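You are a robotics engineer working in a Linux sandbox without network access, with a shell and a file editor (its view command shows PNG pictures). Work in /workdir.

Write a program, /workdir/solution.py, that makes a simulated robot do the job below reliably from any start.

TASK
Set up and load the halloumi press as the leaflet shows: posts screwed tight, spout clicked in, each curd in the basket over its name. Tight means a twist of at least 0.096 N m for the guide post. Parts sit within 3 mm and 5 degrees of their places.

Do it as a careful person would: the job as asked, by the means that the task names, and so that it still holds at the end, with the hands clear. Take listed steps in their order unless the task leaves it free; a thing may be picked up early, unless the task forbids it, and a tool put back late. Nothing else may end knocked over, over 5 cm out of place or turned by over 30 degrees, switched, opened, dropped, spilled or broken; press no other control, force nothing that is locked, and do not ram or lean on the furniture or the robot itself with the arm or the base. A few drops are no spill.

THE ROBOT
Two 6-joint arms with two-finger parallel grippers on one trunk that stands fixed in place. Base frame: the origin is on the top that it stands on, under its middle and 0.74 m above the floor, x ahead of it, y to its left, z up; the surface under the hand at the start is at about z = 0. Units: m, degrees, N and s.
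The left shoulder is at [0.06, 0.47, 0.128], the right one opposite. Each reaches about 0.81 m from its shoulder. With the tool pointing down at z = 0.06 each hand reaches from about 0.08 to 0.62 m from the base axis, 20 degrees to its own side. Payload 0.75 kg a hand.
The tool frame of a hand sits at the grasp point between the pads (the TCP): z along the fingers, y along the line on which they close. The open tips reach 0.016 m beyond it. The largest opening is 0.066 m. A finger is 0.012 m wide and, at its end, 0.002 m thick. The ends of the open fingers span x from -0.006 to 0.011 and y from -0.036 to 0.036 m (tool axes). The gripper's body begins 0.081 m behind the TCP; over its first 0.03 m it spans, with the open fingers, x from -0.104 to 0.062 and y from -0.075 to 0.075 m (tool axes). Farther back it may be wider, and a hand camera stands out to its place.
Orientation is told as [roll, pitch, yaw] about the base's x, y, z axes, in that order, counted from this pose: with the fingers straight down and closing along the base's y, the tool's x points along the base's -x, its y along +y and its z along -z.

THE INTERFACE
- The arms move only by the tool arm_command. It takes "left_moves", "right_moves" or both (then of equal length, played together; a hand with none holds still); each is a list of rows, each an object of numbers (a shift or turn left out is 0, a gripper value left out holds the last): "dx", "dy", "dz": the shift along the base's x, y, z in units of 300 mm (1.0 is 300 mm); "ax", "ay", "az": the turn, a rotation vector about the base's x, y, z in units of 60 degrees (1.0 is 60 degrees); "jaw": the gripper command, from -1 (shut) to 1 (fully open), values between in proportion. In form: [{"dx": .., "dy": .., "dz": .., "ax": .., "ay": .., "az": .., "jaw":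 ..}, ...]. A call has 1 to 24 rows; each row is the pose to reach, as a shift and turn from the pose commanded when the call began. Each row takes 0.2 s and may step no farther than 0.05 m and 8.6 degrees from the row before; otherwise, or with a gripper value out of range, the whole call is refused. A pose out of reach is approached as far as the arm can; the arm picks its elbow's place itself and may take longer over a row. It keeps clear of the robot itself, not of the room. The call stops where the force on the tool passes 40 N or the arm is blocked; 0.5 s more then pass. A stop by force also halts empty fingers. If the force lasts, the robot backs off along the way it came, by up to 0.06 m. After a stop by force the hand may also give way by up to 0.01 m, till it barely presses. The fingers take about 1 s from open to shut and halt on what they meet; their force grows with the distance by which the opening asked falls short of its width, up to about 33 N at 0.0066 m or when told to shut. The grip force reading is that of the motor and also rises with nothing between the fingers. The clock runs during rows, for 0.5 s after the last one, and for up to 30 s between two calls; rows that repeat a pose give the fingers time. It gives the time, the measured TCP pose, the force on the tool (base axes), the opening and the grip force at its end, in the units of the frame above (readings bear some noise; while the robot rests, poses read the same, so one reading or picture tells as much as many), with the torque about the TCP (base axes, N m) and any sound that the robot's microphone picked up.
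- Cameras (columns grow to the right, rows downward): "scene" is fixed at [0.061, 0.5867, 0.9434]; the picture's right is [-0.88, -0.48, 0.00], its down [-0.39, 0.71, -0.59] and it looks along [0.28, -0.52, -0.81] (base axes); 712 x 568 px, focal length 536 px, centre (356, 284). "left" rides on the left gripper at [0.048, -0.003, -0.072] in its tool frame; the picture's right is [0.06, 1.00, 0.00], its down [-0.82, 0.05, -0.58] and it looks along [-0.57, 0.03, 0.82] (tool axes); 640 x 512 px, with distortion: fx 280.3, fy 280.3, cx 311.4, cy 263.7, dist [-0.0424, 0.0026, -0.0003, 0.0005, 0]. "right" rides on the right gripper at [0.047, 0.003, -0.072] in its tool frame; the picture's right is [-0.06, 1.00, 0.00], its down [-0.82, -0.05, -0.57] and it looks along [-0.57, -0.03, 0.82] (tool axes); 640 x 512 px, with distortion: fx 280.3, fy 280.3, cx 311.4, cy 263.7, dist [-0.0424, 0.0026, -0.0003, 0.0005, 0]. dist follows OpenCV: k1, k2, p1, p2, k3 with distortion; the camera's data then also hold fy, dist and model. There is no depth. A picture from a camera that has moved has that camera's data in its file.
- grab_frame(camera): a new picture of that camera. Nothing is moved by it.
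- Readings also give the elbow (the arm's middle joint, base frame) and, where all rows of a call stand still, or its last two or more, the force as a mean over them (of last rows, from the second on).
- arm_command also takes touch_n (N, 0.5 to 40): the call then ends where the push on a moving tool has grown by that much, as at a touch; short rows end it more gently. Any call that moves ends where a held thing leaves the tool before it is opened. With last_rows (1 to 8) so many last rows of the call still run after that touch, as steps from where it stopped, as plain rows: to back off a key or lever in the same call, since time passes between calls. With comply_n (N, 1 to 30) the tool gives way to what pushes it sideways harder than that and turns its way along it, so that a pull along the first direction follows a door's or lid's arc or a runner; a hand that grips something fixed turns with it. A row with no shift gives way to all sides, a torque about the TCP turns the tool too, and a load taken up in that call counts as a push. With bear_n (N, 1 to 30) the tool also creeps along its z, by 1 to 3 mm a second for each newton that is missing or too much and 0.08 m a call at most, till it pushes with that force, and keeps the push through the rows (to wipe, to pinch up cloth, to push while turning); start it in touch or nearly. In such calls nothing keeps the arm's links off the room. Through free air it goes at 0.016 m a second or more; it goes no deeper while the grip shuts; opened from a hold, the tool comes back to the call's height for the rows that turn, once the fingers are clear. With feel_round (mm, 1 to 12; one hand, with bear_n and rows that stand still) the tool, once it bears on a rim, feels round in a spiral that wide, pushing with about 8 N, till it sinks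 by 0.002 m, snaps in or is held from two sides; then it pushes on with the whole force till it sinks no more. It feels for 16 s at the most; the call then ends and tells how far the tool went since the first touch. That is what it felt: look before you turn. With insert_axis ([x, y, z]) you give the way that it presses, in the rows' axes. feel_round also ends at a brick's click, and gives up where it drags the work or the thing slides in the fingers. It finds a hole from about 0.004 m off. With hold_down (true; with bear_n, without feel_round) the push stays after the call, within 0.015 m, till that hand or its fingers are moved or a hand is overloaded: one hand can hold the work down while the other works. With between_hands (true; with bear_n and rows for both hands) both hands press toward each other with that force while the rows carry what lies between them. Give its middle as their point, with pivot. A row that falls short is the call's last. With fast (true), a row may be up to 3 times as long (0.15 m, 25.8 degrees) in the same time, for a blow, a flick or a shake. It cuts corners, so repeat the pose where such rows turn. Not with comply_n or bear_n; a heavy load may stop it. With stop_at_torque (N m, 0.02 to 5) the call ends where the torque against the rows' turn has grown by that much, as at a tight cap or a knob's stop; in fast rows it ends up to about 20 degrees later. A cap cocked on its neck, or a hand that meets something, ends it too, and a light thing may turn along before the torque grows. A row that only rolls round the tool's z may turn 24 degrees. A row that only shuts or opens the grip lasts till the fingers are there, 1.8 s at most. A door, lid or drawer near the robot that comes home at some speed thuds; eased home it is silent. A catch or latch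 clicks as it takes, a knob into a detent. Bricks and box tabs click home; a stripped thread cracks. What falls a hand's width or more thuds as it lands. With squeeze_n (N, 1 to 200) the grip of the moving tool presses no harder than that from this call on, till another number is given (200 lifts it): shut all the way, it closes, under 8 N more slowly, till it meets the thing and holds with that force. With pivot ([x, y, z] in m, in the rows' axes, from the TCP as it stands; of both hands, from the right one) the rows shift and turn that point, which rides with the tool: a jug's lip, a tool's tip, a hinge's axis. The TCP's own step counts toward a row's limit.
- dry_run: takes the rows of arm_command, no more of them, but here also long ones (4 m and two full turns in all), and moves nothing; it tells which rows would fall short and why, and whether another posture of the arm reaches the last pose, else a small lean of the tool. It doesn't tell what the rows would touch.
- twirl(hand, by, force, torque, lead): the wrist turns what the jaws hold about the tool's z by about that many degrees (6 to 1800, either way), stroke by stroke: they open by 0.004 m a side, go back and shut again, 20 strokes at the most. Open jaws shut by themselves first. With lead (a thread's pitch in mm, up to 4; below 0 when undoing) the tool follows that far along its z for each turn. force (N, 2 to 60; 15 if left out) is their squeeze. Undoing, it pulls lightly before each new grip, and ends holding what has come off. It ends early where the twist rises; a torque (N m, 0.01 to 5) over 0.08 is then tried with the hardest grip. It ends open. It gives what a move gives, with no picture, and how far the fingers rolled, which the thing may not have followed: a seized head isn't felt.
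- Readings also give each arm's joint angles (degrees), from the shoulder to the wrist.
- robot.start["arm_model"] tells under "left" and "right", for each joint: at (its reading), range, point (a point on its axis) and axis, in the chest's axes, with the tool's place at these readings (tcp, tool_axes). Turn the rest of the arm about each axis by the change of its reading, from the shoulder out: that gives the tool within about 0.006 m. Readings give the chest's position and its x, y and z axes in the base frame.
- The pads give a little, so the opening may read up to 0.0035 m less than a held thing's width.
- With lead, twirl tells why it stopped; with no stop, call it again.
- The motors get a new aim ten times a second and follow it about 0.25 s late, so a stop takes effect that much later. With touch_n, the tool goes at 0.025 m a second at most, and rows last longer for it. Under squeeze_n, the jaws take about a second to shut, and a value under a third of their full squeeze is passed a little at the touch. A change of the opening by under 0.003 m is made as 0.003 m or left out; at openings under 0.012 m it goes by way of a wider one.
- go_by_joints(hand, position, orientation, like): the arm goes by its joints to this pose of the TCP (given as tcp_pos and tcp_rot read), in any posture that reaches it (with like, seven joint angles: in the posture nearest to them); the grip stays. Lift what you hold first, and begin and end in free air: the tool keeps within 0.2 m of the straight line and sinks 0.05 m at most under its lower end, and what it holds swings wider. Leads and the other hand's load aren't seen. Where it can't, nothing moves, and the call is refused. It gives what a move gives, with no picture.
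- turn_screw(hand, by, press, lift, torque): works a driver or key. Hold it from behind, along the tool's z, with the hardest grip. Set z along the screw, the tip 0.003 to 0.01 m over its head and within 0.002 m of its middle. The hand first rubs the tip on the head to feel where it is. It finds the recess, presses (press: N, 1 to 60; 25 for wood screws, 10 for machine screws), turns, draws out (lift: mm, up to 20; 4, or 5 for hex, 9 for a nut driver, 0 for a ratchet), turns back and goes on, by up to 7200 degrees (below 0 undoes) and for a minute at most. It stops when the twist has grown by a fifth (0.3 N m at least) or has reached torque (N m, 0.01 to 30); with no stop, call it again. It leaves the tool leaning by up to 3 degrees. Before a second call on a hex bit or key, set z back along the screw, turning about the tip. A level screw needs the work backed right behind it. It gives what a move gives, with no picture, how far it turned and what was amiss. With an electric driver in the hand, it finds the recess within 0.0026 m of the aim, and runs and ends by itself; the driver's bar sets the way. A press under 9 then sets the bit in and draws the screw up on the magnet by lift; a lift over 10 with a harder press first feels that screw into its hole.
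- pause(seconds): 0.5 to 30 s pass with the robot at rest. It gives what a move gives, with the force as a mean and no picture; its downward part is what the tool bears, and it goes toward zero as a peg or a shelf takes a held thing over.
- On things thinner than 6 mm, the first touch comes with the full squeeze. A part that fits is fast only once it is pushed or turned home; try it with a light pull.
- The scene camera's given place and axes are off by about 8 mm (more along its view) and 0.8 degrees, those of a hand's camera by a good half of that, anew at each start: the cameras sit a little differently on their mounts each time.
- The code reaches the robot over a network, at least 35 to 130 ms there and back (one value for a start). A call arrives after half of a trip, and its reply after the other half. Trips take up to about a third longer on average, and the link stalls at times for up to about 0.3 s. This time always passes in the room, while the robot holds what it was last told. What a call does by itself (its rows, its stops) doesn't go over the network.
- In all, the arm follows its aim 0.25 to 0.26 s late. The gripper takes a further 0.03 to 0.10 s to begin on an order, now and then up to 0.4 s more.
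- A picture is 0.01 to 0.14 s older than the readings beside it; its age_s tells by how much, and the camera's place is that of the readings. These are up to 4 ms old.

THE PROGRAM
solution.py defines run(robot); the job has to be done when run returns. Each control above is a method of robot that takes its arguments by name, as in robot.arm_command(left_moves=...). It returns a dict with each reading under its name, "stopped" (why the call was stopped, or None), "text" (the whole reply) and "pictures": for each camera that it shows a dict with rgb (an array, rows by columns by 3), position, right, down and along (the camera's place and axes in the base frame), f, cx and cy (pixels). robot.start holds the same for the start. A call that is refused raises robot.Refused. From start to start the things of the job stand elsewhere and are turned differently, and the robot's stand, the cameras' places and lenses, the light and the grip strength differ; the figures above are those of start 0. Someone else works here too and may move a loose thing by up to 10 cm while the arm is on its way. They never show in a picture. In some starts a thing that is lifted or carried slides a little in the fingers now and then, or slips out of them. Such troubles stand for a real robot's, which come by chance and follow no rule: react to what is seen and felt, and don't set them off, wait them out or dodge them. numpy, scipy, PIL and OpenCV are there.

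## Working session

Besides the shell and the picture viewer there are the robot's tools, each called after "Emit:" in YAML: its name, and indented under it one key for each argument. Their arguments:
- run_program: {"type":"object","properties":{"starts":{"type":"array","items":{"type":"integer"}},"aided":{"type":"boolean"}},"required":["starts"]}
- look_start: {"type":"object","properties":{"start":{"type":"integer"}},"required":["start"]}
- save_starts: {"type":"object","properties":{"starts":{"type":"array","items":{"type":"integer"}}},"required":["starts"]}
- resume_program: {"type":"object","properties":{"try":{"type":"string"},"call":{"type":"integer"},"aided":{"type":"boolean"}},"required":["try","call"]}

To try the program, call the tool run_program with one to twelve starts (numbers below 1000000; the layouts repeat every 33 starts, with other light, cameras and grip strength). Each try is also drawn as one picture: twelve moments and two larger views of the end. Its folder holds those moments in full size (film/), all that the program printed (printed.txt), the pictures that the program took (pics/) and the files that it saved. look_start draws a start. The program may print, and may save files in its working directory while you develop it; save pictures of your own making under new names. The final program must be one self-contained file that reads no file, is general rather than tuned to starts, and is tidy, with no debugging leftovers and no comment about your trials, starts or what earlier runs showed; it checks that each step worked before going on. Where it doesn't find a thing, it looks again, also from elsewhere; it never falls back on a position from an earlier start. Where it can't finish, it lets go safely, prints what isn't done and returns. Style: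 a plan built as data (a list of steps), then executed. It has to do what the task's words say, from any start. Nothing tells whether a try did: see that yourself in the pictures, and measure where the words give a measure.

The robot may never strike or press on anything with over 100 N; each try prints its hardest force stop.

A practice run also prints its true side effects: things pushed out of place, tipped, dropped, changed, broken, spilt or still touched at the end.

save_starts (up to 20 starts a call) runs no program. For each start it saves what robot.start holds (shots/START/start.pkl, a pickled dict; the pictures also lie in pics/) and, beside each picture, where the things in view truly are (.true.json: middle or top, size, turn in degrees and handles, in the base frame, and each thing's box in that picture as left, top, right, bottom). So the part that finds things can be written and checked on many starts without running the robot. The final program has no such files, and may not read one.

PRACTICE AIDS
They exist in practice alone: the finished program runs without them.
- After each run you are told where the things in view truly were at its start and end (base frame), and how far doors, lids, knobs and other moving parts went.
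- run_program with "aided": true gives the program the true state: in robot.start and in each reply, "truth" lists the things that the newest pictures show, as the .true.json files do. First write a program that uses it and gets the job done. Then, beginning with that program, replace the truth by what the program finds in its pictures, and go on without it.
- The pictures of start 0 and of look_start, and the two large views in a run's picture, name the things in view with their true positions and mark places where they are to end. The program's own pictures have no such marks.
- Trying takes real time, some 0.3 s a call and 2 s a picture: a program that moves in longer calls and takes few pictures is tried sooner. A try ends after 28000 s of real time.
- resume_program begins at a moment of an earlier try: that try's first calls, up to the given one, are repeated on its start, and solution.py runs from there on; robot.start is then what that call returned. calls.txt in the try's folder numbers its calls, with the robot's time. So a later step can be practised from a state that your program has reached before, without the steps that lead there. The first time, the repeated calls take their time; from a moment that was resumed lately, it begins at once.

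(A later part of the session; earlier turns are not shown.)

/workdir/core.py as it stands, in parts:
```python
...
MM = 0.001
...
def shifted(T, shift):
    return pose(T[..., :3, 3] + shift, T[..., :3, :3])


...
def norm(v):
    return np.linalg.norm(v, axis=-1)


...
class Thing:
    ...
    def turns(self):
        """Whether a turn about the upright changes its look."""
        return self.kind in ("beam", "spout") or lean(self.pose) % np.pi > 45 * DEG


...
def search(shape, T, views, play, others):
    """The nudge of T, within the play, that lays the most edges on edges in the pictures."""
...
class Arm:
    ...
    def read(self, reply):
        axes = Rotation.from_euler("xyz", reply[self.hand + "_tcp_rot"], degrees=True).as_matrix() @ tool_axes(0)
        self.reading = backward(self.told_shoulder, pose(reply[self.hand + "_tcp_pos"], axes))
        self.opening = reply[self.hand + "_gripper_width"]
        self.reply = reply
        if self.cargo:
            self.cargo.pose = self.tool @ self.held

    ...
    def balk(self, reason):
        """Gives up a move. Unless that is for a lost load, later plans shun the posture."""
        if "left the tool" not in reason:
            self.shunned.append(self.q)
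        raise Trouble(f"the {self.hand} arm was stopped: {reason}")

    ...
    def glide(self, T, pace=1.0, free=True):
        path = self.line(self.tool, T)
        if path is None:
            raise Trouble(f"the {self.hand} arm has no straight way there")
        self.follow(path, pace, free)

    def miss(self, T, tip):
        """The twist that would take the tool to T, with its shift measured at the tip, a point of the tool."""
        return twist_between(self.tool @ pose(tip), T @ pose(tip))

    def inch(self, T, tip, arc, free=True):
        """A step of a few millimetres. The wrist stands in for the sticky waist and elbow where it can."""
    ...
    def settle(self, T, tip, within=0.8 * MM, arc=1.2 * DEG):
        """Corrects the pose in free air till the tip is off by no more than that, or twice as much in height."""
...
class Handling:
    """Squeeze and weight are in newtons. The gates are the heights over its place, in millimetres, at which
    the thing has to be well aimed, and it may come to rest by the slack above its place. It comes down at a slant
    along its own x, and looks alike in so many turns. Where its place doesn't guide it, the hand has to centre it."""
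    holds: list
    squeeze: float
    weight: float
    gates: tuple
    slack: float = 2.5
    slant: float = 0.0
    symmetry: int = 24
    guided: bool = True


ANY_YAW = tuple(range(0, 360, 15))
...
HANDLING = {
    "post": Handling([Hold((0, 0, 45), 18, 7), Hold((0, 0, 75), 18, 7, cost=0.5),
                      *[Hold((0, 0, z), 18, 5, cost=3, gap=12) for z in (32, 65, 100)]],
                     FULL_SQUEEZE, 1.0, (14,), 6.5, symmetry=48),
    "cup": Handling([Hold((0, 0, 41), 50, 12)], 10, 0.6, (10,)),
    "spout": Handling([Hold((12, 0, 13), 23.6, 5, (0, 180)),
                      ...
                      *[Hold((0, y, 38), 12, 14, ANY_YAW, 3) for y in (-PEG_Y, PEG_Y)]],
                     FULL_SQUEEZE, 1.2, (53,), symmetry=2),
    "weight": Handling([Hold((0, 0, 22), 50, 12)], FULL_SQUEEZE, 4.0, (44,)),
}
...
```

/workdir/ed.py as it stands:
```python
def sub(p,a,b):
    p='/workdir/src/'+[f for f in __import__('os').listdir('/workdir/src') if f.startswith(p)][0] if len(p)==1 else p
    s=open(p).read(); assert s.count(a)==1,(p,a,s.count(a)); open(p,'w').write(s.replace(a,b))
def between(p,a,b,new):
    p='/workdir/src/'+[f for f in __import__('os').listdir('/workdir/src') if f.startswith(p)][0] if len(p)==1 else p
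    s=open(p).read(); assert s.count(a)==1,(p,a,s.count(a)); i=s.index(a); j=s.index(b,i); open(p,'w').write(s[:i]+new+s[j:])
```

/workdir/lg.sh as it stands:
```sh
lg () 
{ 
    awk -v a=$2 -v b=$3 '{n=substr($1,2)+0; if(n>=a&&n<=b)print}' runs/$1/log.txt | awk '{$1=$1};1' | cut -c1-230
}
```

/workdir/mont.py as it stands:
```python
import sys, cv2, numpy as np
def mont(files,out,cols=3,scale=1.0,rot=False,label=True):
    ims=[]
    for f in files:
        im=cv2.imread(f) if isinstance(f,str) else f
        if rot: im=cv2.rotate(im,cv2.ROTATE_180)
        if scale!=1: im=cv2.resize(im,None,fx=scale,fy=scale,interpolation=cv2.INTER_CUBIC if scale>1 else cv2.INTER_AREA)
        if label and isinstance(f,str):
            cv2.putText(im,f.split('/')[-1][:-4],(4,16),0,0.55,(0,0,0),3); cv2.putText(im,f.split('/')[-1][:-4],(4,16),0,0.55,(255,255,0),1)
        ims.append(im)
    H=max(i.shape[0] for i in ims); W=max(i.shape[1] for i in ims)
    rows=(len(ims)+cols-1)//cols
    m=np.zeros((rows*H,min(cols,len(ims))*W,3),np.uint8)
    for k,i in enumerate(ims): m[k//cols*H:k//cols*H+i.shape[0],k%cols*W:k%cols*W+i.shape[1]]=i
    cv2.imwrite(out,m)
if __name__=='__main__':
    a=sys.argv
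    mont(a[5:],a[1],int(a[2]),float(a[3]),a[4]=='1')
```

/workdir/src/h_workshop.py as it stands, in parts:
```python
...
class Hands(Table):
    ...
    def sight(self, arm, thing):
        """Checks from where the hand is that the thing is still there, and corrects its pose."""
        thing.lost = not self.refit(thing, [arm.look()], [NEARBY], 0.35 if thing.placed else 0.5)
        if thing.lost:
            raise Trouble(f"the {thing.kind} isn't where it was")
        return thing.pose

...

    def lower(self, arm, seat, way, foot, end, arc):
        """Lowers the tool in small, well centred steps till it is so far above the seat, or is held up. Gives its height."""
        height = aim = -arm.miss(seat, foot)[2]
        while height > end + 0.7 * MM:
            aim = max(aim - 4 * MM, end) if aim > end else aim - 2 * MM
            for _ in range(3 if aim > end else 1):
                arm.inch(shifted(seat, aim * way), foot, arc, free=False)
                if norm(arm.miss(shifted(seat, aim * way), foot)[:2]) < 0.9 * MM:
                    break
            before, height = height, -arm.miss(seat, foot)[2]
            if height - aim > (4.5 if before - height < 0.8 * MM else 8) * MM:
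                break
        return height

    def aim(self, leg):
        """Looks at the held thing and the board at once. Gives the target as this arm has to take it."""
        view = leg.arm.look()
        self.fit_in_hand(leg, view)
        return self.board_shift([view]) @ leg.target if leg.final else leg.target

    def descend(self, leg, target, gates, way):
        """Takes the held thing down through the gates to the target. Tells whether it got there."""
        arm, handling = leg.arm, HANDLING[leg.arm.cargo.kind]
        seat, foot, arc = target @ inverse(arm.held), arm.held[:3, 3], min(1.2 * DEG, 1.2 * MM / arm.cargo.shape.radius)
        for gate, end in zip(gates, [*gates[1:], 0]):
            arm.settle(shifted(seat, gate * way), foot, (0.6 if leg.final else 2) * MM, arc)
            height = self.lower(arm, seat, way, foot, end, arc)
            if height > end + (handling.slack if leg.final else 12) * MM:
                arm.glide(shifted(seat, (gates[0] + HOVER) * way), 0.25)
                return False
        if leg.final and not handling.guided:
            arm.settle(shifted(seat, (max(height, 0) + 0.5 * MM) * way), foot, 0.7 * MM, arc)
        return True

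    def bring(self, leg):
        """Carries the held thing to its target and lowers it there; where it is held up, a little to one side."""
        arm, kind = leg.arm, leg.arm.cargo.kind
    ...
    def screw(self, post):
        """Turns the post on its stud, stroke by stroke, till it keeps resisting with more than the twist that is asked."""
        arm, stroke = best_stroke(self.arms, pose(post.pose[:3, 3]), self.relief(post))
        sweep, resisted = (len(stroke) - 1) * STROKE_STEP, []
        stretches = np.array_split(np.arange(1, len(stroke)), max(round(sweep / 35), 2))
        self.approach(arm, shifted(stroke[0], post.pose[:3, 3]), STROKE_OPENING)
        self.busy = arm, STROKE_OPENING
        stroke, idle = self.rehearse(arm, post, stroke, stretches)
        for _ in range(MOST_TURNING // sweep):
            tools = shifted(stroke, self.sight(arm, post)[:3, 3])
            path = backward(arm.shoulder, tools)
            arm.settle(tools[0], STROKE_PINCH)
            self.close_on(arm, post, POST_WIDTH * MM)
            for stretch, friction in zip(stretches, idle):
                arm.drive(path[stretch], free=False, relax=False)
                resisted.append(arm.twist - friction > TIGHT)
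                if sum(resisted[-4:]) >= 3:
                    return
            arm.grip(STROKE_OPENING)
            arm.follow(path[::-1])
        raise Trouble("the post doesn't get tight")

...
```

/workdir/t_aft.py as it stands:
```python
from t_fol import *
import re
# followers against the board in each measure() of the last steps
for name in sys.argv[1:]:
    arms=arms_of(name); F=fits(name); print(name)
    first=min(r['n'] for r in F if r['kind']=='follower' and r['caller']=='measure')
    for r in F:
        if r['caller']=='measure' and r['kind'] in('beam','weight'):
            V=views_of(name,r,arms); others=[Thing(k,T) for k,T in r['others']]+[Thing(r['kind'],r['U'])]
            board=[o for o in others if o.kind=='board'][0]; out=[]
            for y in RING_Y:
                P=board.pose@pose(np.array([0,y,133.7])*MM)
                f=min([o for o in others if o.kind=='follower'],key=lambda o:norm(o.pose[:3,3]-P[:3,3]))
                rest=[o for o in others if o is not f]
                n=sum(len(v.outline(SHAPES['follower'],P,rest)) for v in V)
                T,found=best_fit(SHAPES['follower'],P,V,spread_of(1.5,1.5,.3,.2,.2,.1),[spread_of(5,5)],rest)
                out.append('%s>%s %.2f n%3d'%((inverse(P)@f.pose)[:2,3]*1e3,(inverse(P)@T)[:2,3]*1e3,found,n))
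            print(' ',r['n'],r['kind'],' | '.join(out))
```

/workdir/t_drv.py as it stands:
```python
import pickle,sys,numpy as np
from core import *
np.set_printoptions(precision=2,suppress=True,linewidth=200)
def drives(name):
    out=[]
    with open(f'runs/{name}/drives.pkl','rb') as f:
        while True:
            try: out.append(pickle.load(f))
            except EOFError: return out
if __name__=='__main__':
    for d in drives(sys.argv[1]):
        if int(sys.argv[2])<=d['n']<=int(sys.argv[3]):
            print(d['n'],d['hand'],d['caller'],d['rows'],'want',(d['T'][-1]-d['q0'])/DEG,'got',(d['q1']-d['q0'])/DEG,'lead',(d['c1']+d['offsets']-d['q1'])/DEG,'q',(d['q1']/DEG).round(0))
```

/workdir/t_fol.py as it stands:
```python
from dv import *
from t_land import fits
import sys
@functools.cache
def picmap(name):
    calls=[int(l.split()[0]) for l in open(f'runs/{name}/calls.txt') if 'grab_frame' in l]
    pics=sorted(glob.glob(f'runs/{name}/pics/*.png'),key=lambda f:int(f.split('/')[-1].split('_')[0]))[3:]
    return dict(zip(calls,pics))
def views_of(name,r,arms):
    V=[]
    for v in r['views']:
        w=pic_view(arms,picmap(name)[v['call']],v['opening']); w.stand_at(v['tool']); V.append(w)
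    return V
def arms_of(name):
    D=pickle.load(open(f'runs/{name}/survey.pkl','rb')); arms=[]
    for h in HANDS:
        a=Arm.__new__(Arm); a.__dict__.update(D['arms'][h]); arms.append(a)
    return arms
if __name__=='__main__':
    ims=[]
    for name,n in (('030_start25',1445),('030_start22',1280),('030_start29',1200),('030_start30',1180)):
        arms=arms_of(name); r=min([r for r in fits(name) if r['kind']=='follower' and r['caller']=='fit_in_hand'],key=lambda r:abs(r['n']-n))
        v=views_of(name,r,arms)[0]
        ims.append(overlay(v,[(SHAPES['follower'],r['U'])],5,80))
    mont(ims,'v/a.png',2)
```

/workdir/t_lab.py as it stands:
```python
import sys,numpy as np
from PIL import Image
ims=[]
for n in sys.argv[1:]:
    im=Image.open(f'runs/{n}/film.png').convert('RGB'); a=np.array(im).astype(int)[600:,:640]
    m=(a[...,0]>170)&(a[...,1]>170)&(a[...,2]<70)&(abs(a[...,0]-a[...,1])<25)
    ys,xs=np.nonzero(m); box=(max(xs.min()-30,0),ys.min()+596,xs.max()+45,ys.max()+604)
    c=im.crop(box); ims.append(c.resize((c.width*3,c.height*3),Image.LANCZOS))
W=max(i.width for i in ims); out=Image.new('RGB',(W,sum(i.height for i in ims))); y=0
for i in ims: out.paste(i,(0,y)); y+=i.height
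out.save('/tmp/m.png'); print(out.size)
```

```bash
cd /workdir && python3 mont.py /tmp/m.png 3 0.9 0 runs/031_start7/ov/1102_curd_held.jpg runs/031_start7/ov/1104_curd_open.jpg runs/031_start7/ov/1106_curd_away.jpg runs/031_start5/ov/1157_curd_held.jpg runs/031_start5/ov/1159_curd_open.jpg runs/031_start5/ov/1161_curd_away.jpg; . ./lg.sh; python3 - <<'E'
import re
t=open('/workdir/runs/031_start7/log.txt').read().replace('\n ',' ')
for l in t.split('\n'):
    m=re.match(r'\[(\d+)\]',l)
    if m and 1070<int(m[1])<1103: print(re.sub(' +',' ',l))
E
```

```text
[1073] fit_in_hand curd found 0.74 moved [ 0.2 -0. 0.7 -0.1 -0. 0. ]
[1073] aim board found 0.84 moved [-0.4 0.1 -0.8 0. -0. -0.1]
[1078] settle [-0.3 1.6 -9.9] -> [ 0.1 0.4 -0.6 0.1 0.1 -0.3] in 5
[1096] lower to 0: 0.6 lateral [-0.5 -1. -1.1 -0.7 -0.8 -0.5 -0.2 0.4 -0.2 0.7 0.1 0.2 -0.5 0.1 -0.6 0.4 -0.1 1. -0.1 -0. 0.7 -0.7 -1.1 -0.3 -0.8 -0.5 0.7 0.8 -0.7 -0.6 -1.1 -0.2 -1.1 -0.4 -0.7 0.7] z [-2.2 0.3 -0.8 -0.6 1. 0.6 -0.6 0.5 1.3 -0.8 -1.5 -0.6 -0.7 -0.5 -0.5 -0.7 -1.9 -2.6] rot [ 0.7 -0.2 0.2] w 47.3 f 6.4 F [-3.7 -6.1 -3.3] M [0.08, -0.04, 0.06]
[1100] settle [-0.7 0.7 0.5] -> [ 0.6 -0.1 -0.4 0.5 -0.5 0. ] in 4
[1102] peek held curd 0.60 [ 0.3 -0.1 0.4 0. -0.2 0. ] w 47.3 f 5.2 F [ 1.3 2.7 -0.4] M [-0.09, 0.03, -0.02]
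```

View /tmp/m.png

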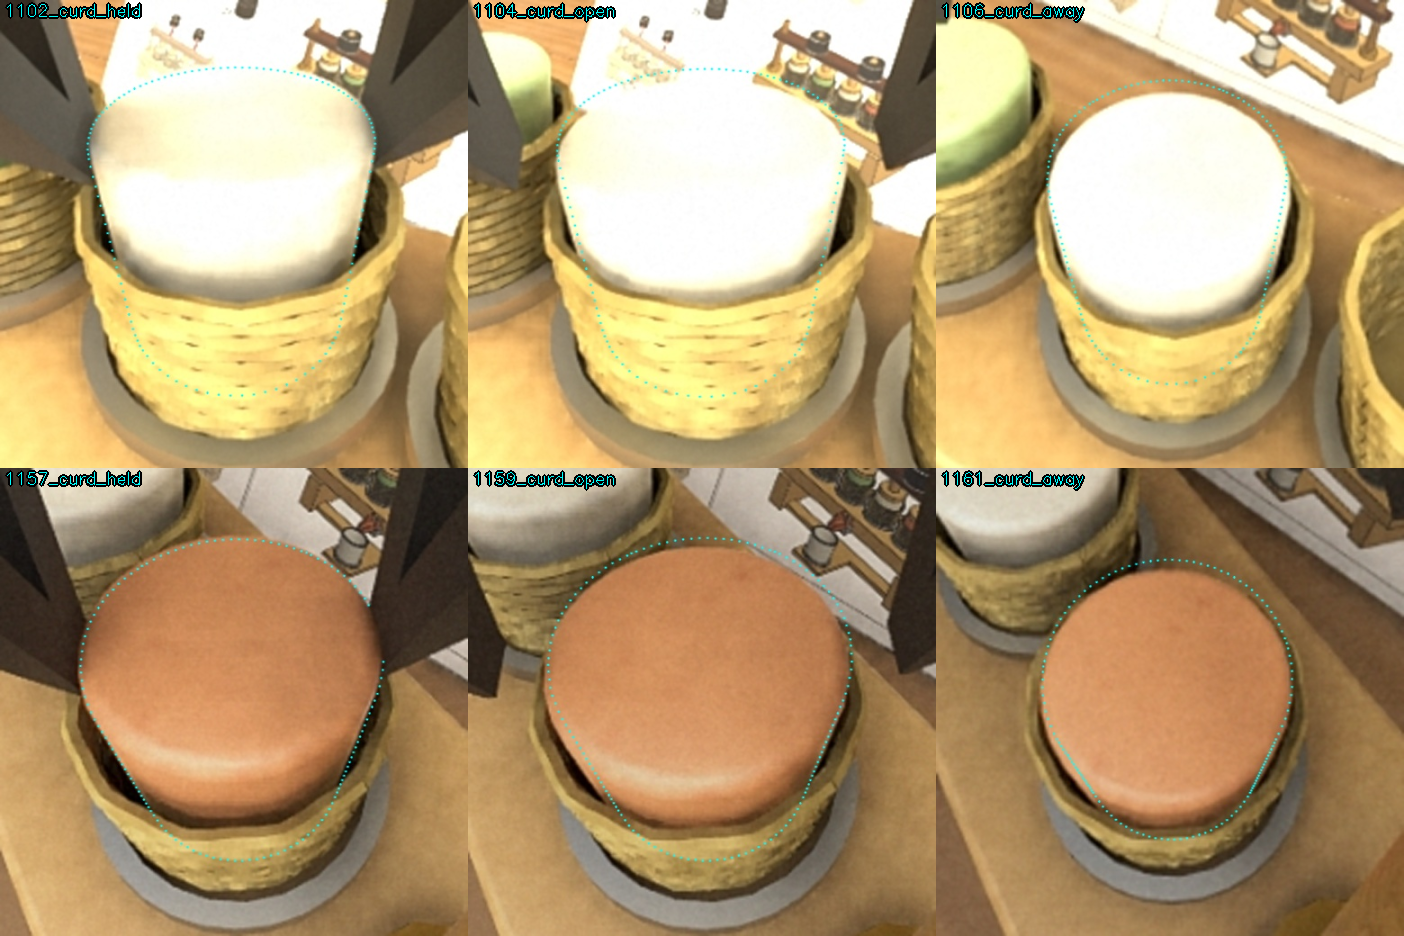

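```bash
cd /workdir
cat > t_mz.py <<'E'
import re,glob,sys,numpy as np
for f in sorted(sum([glob.glob(a+'/log.txt') for a in sys.argv[1:]],[])):
    idle=[];seq=[];pos=[]
    def flush():
        global idle,seq,pos
        if seq:
            k=len(idle); d=[m-idle[i%k] for i,m in enumerate(seq)]
            print(f[5:-8].replace('start',''),'k',k,'n',len(d),'idle %.2f'%np.mean(idle),'loose %.3f max4 %.3f'%(np.mean(d[:-8]),max(np.convolve(d[:-6],np.ones(4)/4,'valid'))),'end',' '.join('%d'%round(100*x) for x in d[-(22 if '31_start5' in f else 9):]),'walk %.1f'%max(pos[2:]+[0]))
        idle=[];seq=[];pos=[]
    for l in open(f):
        m=re.search(r'stroke Mz (\S+) w (\S+)',l)
        if m:
            if float(m[2])>25:
                if seq: flush()
                idle.append(float(m[1]))
            else: seq.append(float(m[1]))
        if 'sight post' in l and seq: x=list(map(float,re.findall(r'-?\d+\.?\d*',l.split('moved')[1]))); pos.append(np.hypot(*x[:2]))
        if 'STEP' in l: flush()
E
python3 t_mz.py 'runs/030_*' 'runs/031_*'; grep -B3 -A12 "lower to 0: 8.8" runs/03*/log.txt | cut -c1-200 | grep "lower\|grip\|TROUBLE"
```

```text
030_22 k 3 n 30 idle 0.09 loose 0.000 max4 0.025 end -1 -2 2 -2 1 16 7 18 16 walk 1.1
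030_22 k 7 n 34 idle 0.07 loose 0.032 max4 0.045 end 0 7 4 1 2 2 18 17 18 walk 1.3
030_23 k 7 n 33 idle 0.09 loose 0.033 max4 0.053 end 5 2 0 -2 0 0 11 21 23 walk 0.3
030_23 k 7 n 34 idle 0.09 loose 0.020 max4 0.040 end 4 6 4 -3 5 9 12 20 19 walk 0.8
030_25 k 7 n 33 idle 0.10 loose 0.020 max4 0.048 end -2 4 2 6 0 1 10 19 25 walk 0.3
030_25 k 3 n 29 idle 0.08 loose 0.020 max4 0.050 end 2 7 -3 7 9 2 18 30 15 walk 0.7
030_26 k 7 n 34 idle 0.07 loose 0.022 max4 0.037 end 5 5 2 1 0 1 12 21 18 walk 3.1
030_26 k 3 n 29 idle 0.09 loose 0.020 max4 0.045 end 2 3 2 4 -1 0 14 10 11 walk 0.9
030_27 k 7 n 33 idle 0.08 loose 0.030 max4 0.068 end 2 0 5 4 4 6 12 20 15 walk 0.7
030_27 k 3 n 30 idle 0.10 loose 0.018 max4 0.032 end 6 0 0 5 1 17 9 20 14 walk 0.3
030_29 k 7 n 33 idle 0.06 loose 0.040 max4 0.057 end 3 2 5 8 4 -2 11 17 20 walk 0.2
030_29 k 7 n 34 idle 0.10 loose 0.030 max4 0.060 end 7 9 3 -1 2 7 16 15 17 walk 0.5
030_30 k 7 n 37 idle 0.11 loose 0.018 max4 0.040 end 2 1 1 15 6 5 21 12 13 walk 1.5
030_30 k 3 n 29 idle 0.09 loose 0.042 max4 0.065 end 8 1 -5 8 5 -2 15 17 19 walk 0.6
030_31 k 7 n 34 idle 0.06 loose 0.032 max4 0.050 end 9 2 1 1 6 6 20 19 19 walk 1.0
031_11 k 7 n 34 idle 0.09 loose 0.023 max4 0.052 end 6 -1 3 5 5 5 13 23 14 walk 1.5
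031_11 k 3 n 37 idle 0.11 loose 0.014 max4 0.033 end 5 -2 1 9 5 17 14 5 20 walk 0.5
031_13 k 7 n 33 idle 0.10 loose 0.015 max4 0.030 end 8 3 -4 5 1 -5 12 16 18 walk 0.8
031_13 k 3 n 29 idle 0.07 loose 0.030 max4 0.050 end 4 0 0 6 1 3 18 17 21 walk 0.5
031_18 k 7 n 35 idle 0.08 loose 0.023 max4 0.040 end 0 4 3 0 6 15 13 8 23 walk 0.2
031_18 k 3 n 30 idle 0.11 loose 0.009 max4 0.035 end -1 -2 1 -3 -2 6 13 15 10 walk 0.3
031_19 k 7 n 35 idle 0.10 loose 0.014 max4 0.025 end 5 0 4 3 6 15 9 15 12 walk 1.1
031_19 k 3 n 29 idle 0.10 loose 0.024 max4 0.040 end 2 5 5 0 3 5 12 16 15 walk 1.2
031_21 k 3 n 29 idle 0.10 loose 0.017 max4 0.035 end 3 0 7 5 -3 3 15 15 17 walk 0.5
031_21 k 7 n 32 idle 0.06 loose 0.059 max4 0.080 end 7 3 4 4 5 3 11 15 22 walk 2.3
031_26 k 7 n 34 idle 0.07 loose 0.022 max4 0.035 end 2 1 4 4 5 5 16 14 17 walk 1.5
031_26 k 3 n 30 idle 0.11 loose -0.001 max4 0.013 end -1 -2 -4 3 1 12 13 0 18 walk 0.9
031_31 k 7 n 33 idle 0.07 loose 0.029 max4 0.048 end 3 0 3 5 -2 1 12 22 21 walk 1.5
031_31 k 7 n 34 idle 0.09 loose 0.016 max4 0.035 end 6 0 0 0 5 5 15 21 19 walk 1.2
031_32 k 7 n 34 idle 0.08 loose 0.047 max4 0.068 end 12 1 8 6 6 9 18 24 15 walk 0.3
031_32 k 7 n 33 idle 0.08 loose 0.019 max4 0.050 end 2 6 8 9 1 3 11 11 18 walk 1.6
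031_5 k 7 n 38 idle 0.11 loose 0.013 max4 0.042 end 2 3 1 5 1 -2 0 6 2 0 4 -4 -4 5 4 12 7 6 11 6 3 12 walk 4.9
runs/030_start29/log.txt:[90]     lower to 0: 8.8 lateral [0.  0.6 0.7 1.  0.1 0.6] z [-0.3 -2.6 -6.5] rot [-0.1  0.3  0.4] w 16.7 f 29.8 F [-1.8 -5.2 -0.2] M [0.13, -0.01, 0.02]
runs/030_start29/log.txt-[99]     lower to 0: 3.9 lateral [ 0.3  1.3  0.3  0.4  0.6 -0.4 -0.2 -0.9 -0.1 -0.8] z [-2.1 -2.8 -1.6 -3.9 -5.9] rot [-0.   0.4  0.2] w 16.7 f 30.1 F [-1.4 -7.7  0.3] M [0.11
numpy/_core/fromnumeric.py:3860: RuntimeWarning: Mean of empty slice.
  return _methods._mean(a, axis=axis, dtype=dtype,
numpy/_core/_methods.py:144: RuntimeWarning: invalid value encountered in scalar divide
  ret = ret.dtype.type(ret / rcount)
Traceback (most recent call last):
  File "/workdir/t_mz.py", line 18, in <module>
    if 'STEP' in l: flush()
                    ~~~~~^^
  File "/workdir/t_mz.py", line 8, in flush
    print(f[5:-8].replace('start',''),'k',k,'n',len(d),'idle %.2f'%np.mean(idle),'loose %.3f max4 %.3f'%(np.mean(d[:-8]),max(np.convolve(d[:-6],np.ones(4)/4,'valid'))),'end',' '.join('%d'%round(100*x) for x in d[-(22 if '31_start5' in f else 9):]),'walk %.1f'%max(pos[2:]+[0]))
                                                                                                                             ~~~~~~~~~~~^^^^^^^^^^^^^^^^^^^^^^^^^^^^^
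ValueError: v cannot be empty
```

```bash
cd /workdir && cp -r src src_031 && cat ed.py && cat t_kin.py && cat dv.py | head -50 && cat t_find.py | head -40
```

```text
def sub(p,a,b):
    p='/workdir/src/'+[f for f in __import__('os').listdir('/workdir/src') if f.startswith(p)][0] if len(p)==1 else p
    s=open(p).read(); assert s.count(a)==1,(p,a,s.count(a)); open(p,'w').write(s.replace(a,b))
def between(p,a,b,new):
    p='/workdir/src/'+[f for f in __import__('os').listdir('/workdir/src') if f.startswith(p)][0] if len(p)==1 else p
    s=open(p).read(); assert s.count(a)==1,(p,a,s.count(a)); i=s.index(a); j=s.index(b,i); open(p,'w').write(s[:i]+new+s[j:])
# offline kinematic dry run of the whole plan: perfect moves, perfect sight
from dv import *
import sys, traceback
class R: pass
def send(a,c,**o):
    c=np.array(c); a.calls[0]+=1
    assert len(c)<=23,len(c)
    a.command=c[-1]; a.clicked=True; a.reply={'stopped':None,'text':'snap',a.hand+'_moment':[0,0,0.3*(a.jaw==0)]}
def drive(a,t,free=True,relax=True):
    send(a,list(t)+[t[-1]]*4*relax); a.reading=t[-1]-a.offsets
    if a.cargo: a.cargo.pose=a.tool@a.held
    if not within_limits(t,5.5*DEG): LOG.append('LIMIT %s'%np.round(t[np.argmax(strain(t))]/DEG))
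def grip(a,o,s=200): a.jaw=min(o,WIDEST); a.opening=a.jaw if o>0 else .017
Arm.send,Arm.drive,Arm.grip,Arm.look=send,drive,grip,lambda a:types.SimpleNamespace(stand_at=lambda T:0,tool=np.eye(4))
Table.refit=lambda s,t,v,*a,**k:True
Table.board_shift=lambda s,*a,**k:np.eye(4)
Workshop.fit_in_hand=lambda *a:None
Workshop.close_on=lambda s,a,t,w:(a.grip(0),setattr(a,'opening',w))
_take=Workshop.take
def take(s,t,leg):
    LOG.append('%s%d/%d(%.0f)'%(leg.arm.hand[0].upper(),lean(-t.pose@leg.grasp.tool)/DEG+.5,lean(-leg.target@leg.grasp.tool)/DEG+.5,leg.cost)+('' if leg.final else '>[%.2f %.2f]>'%tuple(leg.target[:2,3]))); _take(s,t,leg)
Workshop.take=take
_bs=best_stroke
def bs(*a):
    arm,S=_bs(*a); LOG.append('screw%s%d/%d'%(arm.hand[0].upper(),lean(-S[0])/DEG+.5,5*len(S)-5)); return arm,S
core.best_stroke=bs
K={'plain curd':'plain','mint curd':'mint','chilli curd':'chilli'}
def setup(st):
    A,V=load(st); del V
    s=Workshop.__new__(Workshop); s.arms=list(A.values()); s.parts={}; s.seated=set(); s.carried=s.busy=None
    s.names=dict(zip(RING_Y,('plain','mint','plain','chilli'))); calls=[0]
    for a in s.arms: a.calls=calls; a.cargo=None; a.shunned=[]; a.clicked=False; a.friction=FRICTION; a.load=0; a.jaw=a.opening=WIDEST; a.reading=stance(a,*PARKED)-a.offsets
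    s.things=[Thing(k,T) for k,T in pickle.load(open(f'v/things{st}.pkl','rb'))]
    TR=[t for t in truth(st) if t['name'] in K]; left=['plain','plain','mint','chilli']
    for t in s.all_of('curd'):
        for x in TR:
            if norm(np.array(x['centre'])[:2]-t.centre[:2])<.02 and not t.flavour: t.flavour=K[x['name']]; left.remove(t.flavour)
    for t in s.all_of('curd'):
        if not t.flavour: t.flavour=left.pop()
    return s
if __name__=='__main__':
  for st in map(int,sys.argv[1:]):
    SHOP=s=setup(st); t0=time.time(); out=[]; LOG=[]
    for step in PLAN:
        LOG.clear()
        try: s.fit(step,.75)
        except (Trouble,Defeat) as e:
            LOG.append('FAIL<%s @%s>'%(e,'/'.join(f.name for f in traceback.extract_tb(e.__traceback__)[2:5])))
            t=s.parts[step]; s.seated.add(step)
            t.pose=step.place(s.board); t.placed=True; s.carried=s.busy=None
            for a in s.arms: a.reading=stance(a,*PARKED)-a.offsets; a.jaw=a.opening=WIDEST; a.cargo=None
        txt=step.kind[:4]+':'+''.join(LOG)
        if 'FAIL' in txt or 'LIMIT' in txt or step.kind in('post','beam','spout') or any('(%d)'%c in txt for c in range(13,99)): out.append(txt)
    print(st,'%.0fs'%(time.time()-t0),s.arms[0].calls,*out,flush=True)
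import pickle, types, json, glob, time
from core import *
import core
np.set_printoptions(precision=2,suppress=True,linewidth=170)
def unpack(D):
    arms={}
    for h,d in D['arms'].items():
        a=Arm.__new__(Arm); a.__dict__.update(d); arms[h]=a
    views=[]
    for d in D['views']:
        v=View.__new__(View); v.__dict__.update(d); v.arm=arms[d['arm']]; v.rgb=cv2.imdecode(d['rgb'],1)
        v.colour=cv2.GaussianBlur(v.rgb.astype(np.float32),(0,0),0.6)@OPPONENT.T; v.locate(); views.append(v)
    return arms,views
def load(s):
    f=sorted(glob.glob(f'/workdir/runs/*_start{s}/survey.pkl'))[-1]
    return unpack(pickle.load(open(f,'rb')))
def truth(s):
    out={}
    for f in glob.glob(f'/workdir/shots/{s%33}/pics/*.true.json'):
        d=json.load(open(f))
        for t in (d if isinstance(d,list) else d.get('things',d)):
            p=t['centre']; out[(t['name'],tuple(np.round(p,2)))]=t
    return list(out.values())
def overlay(v,items,scale=3,half=None,others=(),flip=True,centre=None):
    P=[v.project(apply(T,s.points[v.outline(s,T,others)])) for s,T in items]
    A=np.vstack(P) if sum(map(len,P)) else np.array([[320,256.]])
    if half is None: x0,y0,w,h=0,0,640,512
    else:
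        c=(A.min(0)+A.max(0))/2 if centre is None else centre; x0=int(np.clip(c[0]-half,0,640-2*half)); y0=int(np.clip(c[1]-half,0,512-2*half)); w=h=2*half
    im=cv2.resize(v.rgb[y0:y0+h,x0:x0+w,::-1],None,fx=scale,fy=scale,interpolation=cv2.INTER_CUBIC)
    for p in P:
        for u in (p-[x0,y0]+.5)*scale-.5: cv2.circle(im,(int(round(u[0]*8)),int(round(u[1]*8))),7 if scale>1.4 else 3,(255,255,0),-1,cv2.LINE_AA,3)
    return cv2.rotate(im,cv2.ROTATE_180) if flip else im
from mont import mont
def state(run,n):
    d=pickle.load(open(f'/workdir/state/{run}_{n}.pkl','rb')); arms=[]
    for s in d['arms']:
        a=Arm.__new__(Arm); a.__dict__.update(s); arms.append(a)
    return arms,[Thing(**t) for t in d['things']]
def pic_view(arms,f,opening=0.066):
    j=json.load(open(f.replace('.png','.json'))); a=arms[0 if 'left' in f.split('/')[-1] else 1]
    j['rgb']=np.ascontiguousarray(cv2.imread(f)[:,:,::-1]); a.opening=opening
    return View(a,j,camera_pose(j))
import os; os.environ['OMP_NUM_THREADS']='1'; os.environ['OPENBLAS_NUM_THREADS']='1'
from dv import *
import sys
cv2.setNumThreads(1)
for s in map(int,sys.argv[1:]):
    t0=time.time(); arms,views=load(s)
    for a in arms.values(): a.table_tint=np.zeros(3,np.float32); learn_table_tint(a,[v for v in views if v.arm is a])
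    M={}; _f=core.fit_on_table
    def f(*a):
        t,m=_f(*a); M[t]=m; return t,m
    core.fit_on_table=f
    th=find_things(views,dict.fromkeys(('board','leaflet','slate'),1),[]); th+=find_things(views,{k:LOOKS[k].count for k in HANDLING},th)
    core.fit_on_table=_f
    old=pickle.load(open(f'v/things{s}.pkl','rb')); out=[]
    for k,T in old:
        c=apply(T,SHAPES[k].centre); d=[(norm(t.centre-c),M[t]) for t in th if t.kind==k]
        e,m=min(d,default=(9,0))
        if e>.003 or k in('board','spout') or (k=='follower' and m<.75): out.append('%s %.1f m%.2f'%(k,e*1e3,m))
    fake=max([(m,t.kind) for t,m in M.items() if t.kind in HANDLING and not any(overlaps(t,o) for o in th)],default=(0,""))
    print(s,len(th),'%.0fs'%(time.time()-t0),'; '.join(out),'| best fake %.2f %s'%fake,flush=True)
```

```bash
cd /workdir && python3 - <<'E'
from ed import *
# slip: fingers halt part way
sub('d','''        if "left the tool" not in reason:
            self.shunned.append(self.q)
''','''        if "left the tool" in reason:
            self.jaw = self.opening
        else:
            self.shunned.append(self.q)
''')
# handling
sub('g','''    along its own x, and looks alike in so many turns. Where its place doesn't guide it, the hand has to centre it."""''',
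'''    along its own x, and looks alike in so many turns. Where its place doesn't guide it, the hand has to centre it.
    From the height of its plunge it goes down in one stroke, since small steps would shake what it rides on."""''')
sub('g','''    guided: bool = True
''','''    guided: bool = True
    plunge: float = 0.0
''')
sub('g','FULL_SQUEEZE, 1.0, (14,), 6.5, symmetry=48)','FULL_SQUEEZE, 1.0, (14,), 8, symmetry=48)')
sub('g','FULL_SQUEEZE, 1.2, (53,), symmetry=2)','FULL_SQUEEZE, 1.2, (53,), 4.5, symmetry=2)')
sub('g','FULL_SQUEEZE, 4.0, (44,))','FULL_SQUEEZE, 4.0, (44,), 3, plunge=33)')
between('h','    def lower(self, arm, seat','    def aim(self, leg)','''    def lower(self, arm, seat, way, foot, end, arc):
        """Lowers the tool in small, well centred steps till it is so far above the seat, or is held up. Gives its height."""
        handling = HANDLING[arm.cargo.kind]
        height = aim = -arm.miss(seat, foot)[2]
        while height > end + 0.7 * MM:
            if aim > end and height < handling.plunge * MM:
                aim = end - MM
                arm.glide(shifted(seat, aim * way), 0.15, free=False)
            else:
                aim = max(aim - 4 * MM, end) if aim > end else aim - 2 * MM
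                for _ in range(3 if aim > end else 1):
                    arm.inch(shifted(seat, aim * way), foot, arc, free=False)
                    if norm(arm.miss(shifted(seat, aim * way), foot)[:2]) < 0.9 * MM:
                        break
            before, height = height, -arm.miss(seat, foot)[2]
            lag = 4.5 + 0.6 * handling.weight * (height > handling.slack * MM) + 3.5 * (before - height > 0.8 * MM)
            if height - aim > lag * MM:
                break
        return height

''')
sub('h','''            arm.settle(shifted(seat, (max(height, 0) + 0.5 * MM) * way), foot, 0.7 * MM, arc)
''','''            arm.settle(shifted(seat, (max(height, 0) + 0.5 * MM) * way), foot, 0.7 * MM, arc)
            for depth in (1 * MM, 2.5 * MM):
                if arm.miss(seat, foot)[2] < 0:
                    arm.inch(shifted(seat, -depth * way), foot, arc, free=False)
''')
sub('h','''            tools = shifted(stroke, self.sight(arm, post)[:3, 3])
            path =''','''            before, tools = post.centre, shifted(stroke, self.sight(arm, post)[:3, 3])
            if norm((post.centre - before)[:2]) > 4 * MM:
                arm.balk("its strokes drag the board along")
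            path =''')
E
grep -n "before, tools" -B6 -A14 src/h_workshop.py
```

```text
383-        sweep, resisted = (len(stroke) - 1) * STROKE_STEP, []
384-        stretches = np.array_split(np.arange(1, len(stroke)), max(round(sweep / 35), 2))
385-        self.approach(arm, shifted(stroke[0], post.pose[:3, 3]), STROKE_OPENING)
386-        self.busy = arm, STROKE_OPENING
387-        stroke, idle = self.rehearse(arm, post, stroke, stretches)
388-        for _ in range(MOST_TURNING // sweep):
389:            before, tools = post.centre, shifted(stroke, self.sight(arm, post)[:3, 3])
390-            if norm((post.centre - before)[:2]) > 4 * MM:
391-                arm.balk("its strokes drag the board along")
392-            path = backward(arm.shoulder, tools)
393-            arm.settle(tools[0], STROKE_PINCH)
394-            self.close_on(arm, post, POST_WIDTH * MM)
395-            for stretch, friction in zip(stretches, idle):
396-                arm.drive(path[stretch], free=False, relax=False)
397-                resisted.append(arm.twist - friction > TIGHT)
398-                if sum(resisted[-4:]) >= 3:
399-                    return
400-            arm.grip(STROKE_OPENING)
401-            arm.follow(path[::-1])
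402-        raise Trouble("the post doesn't get tight")
403-
```

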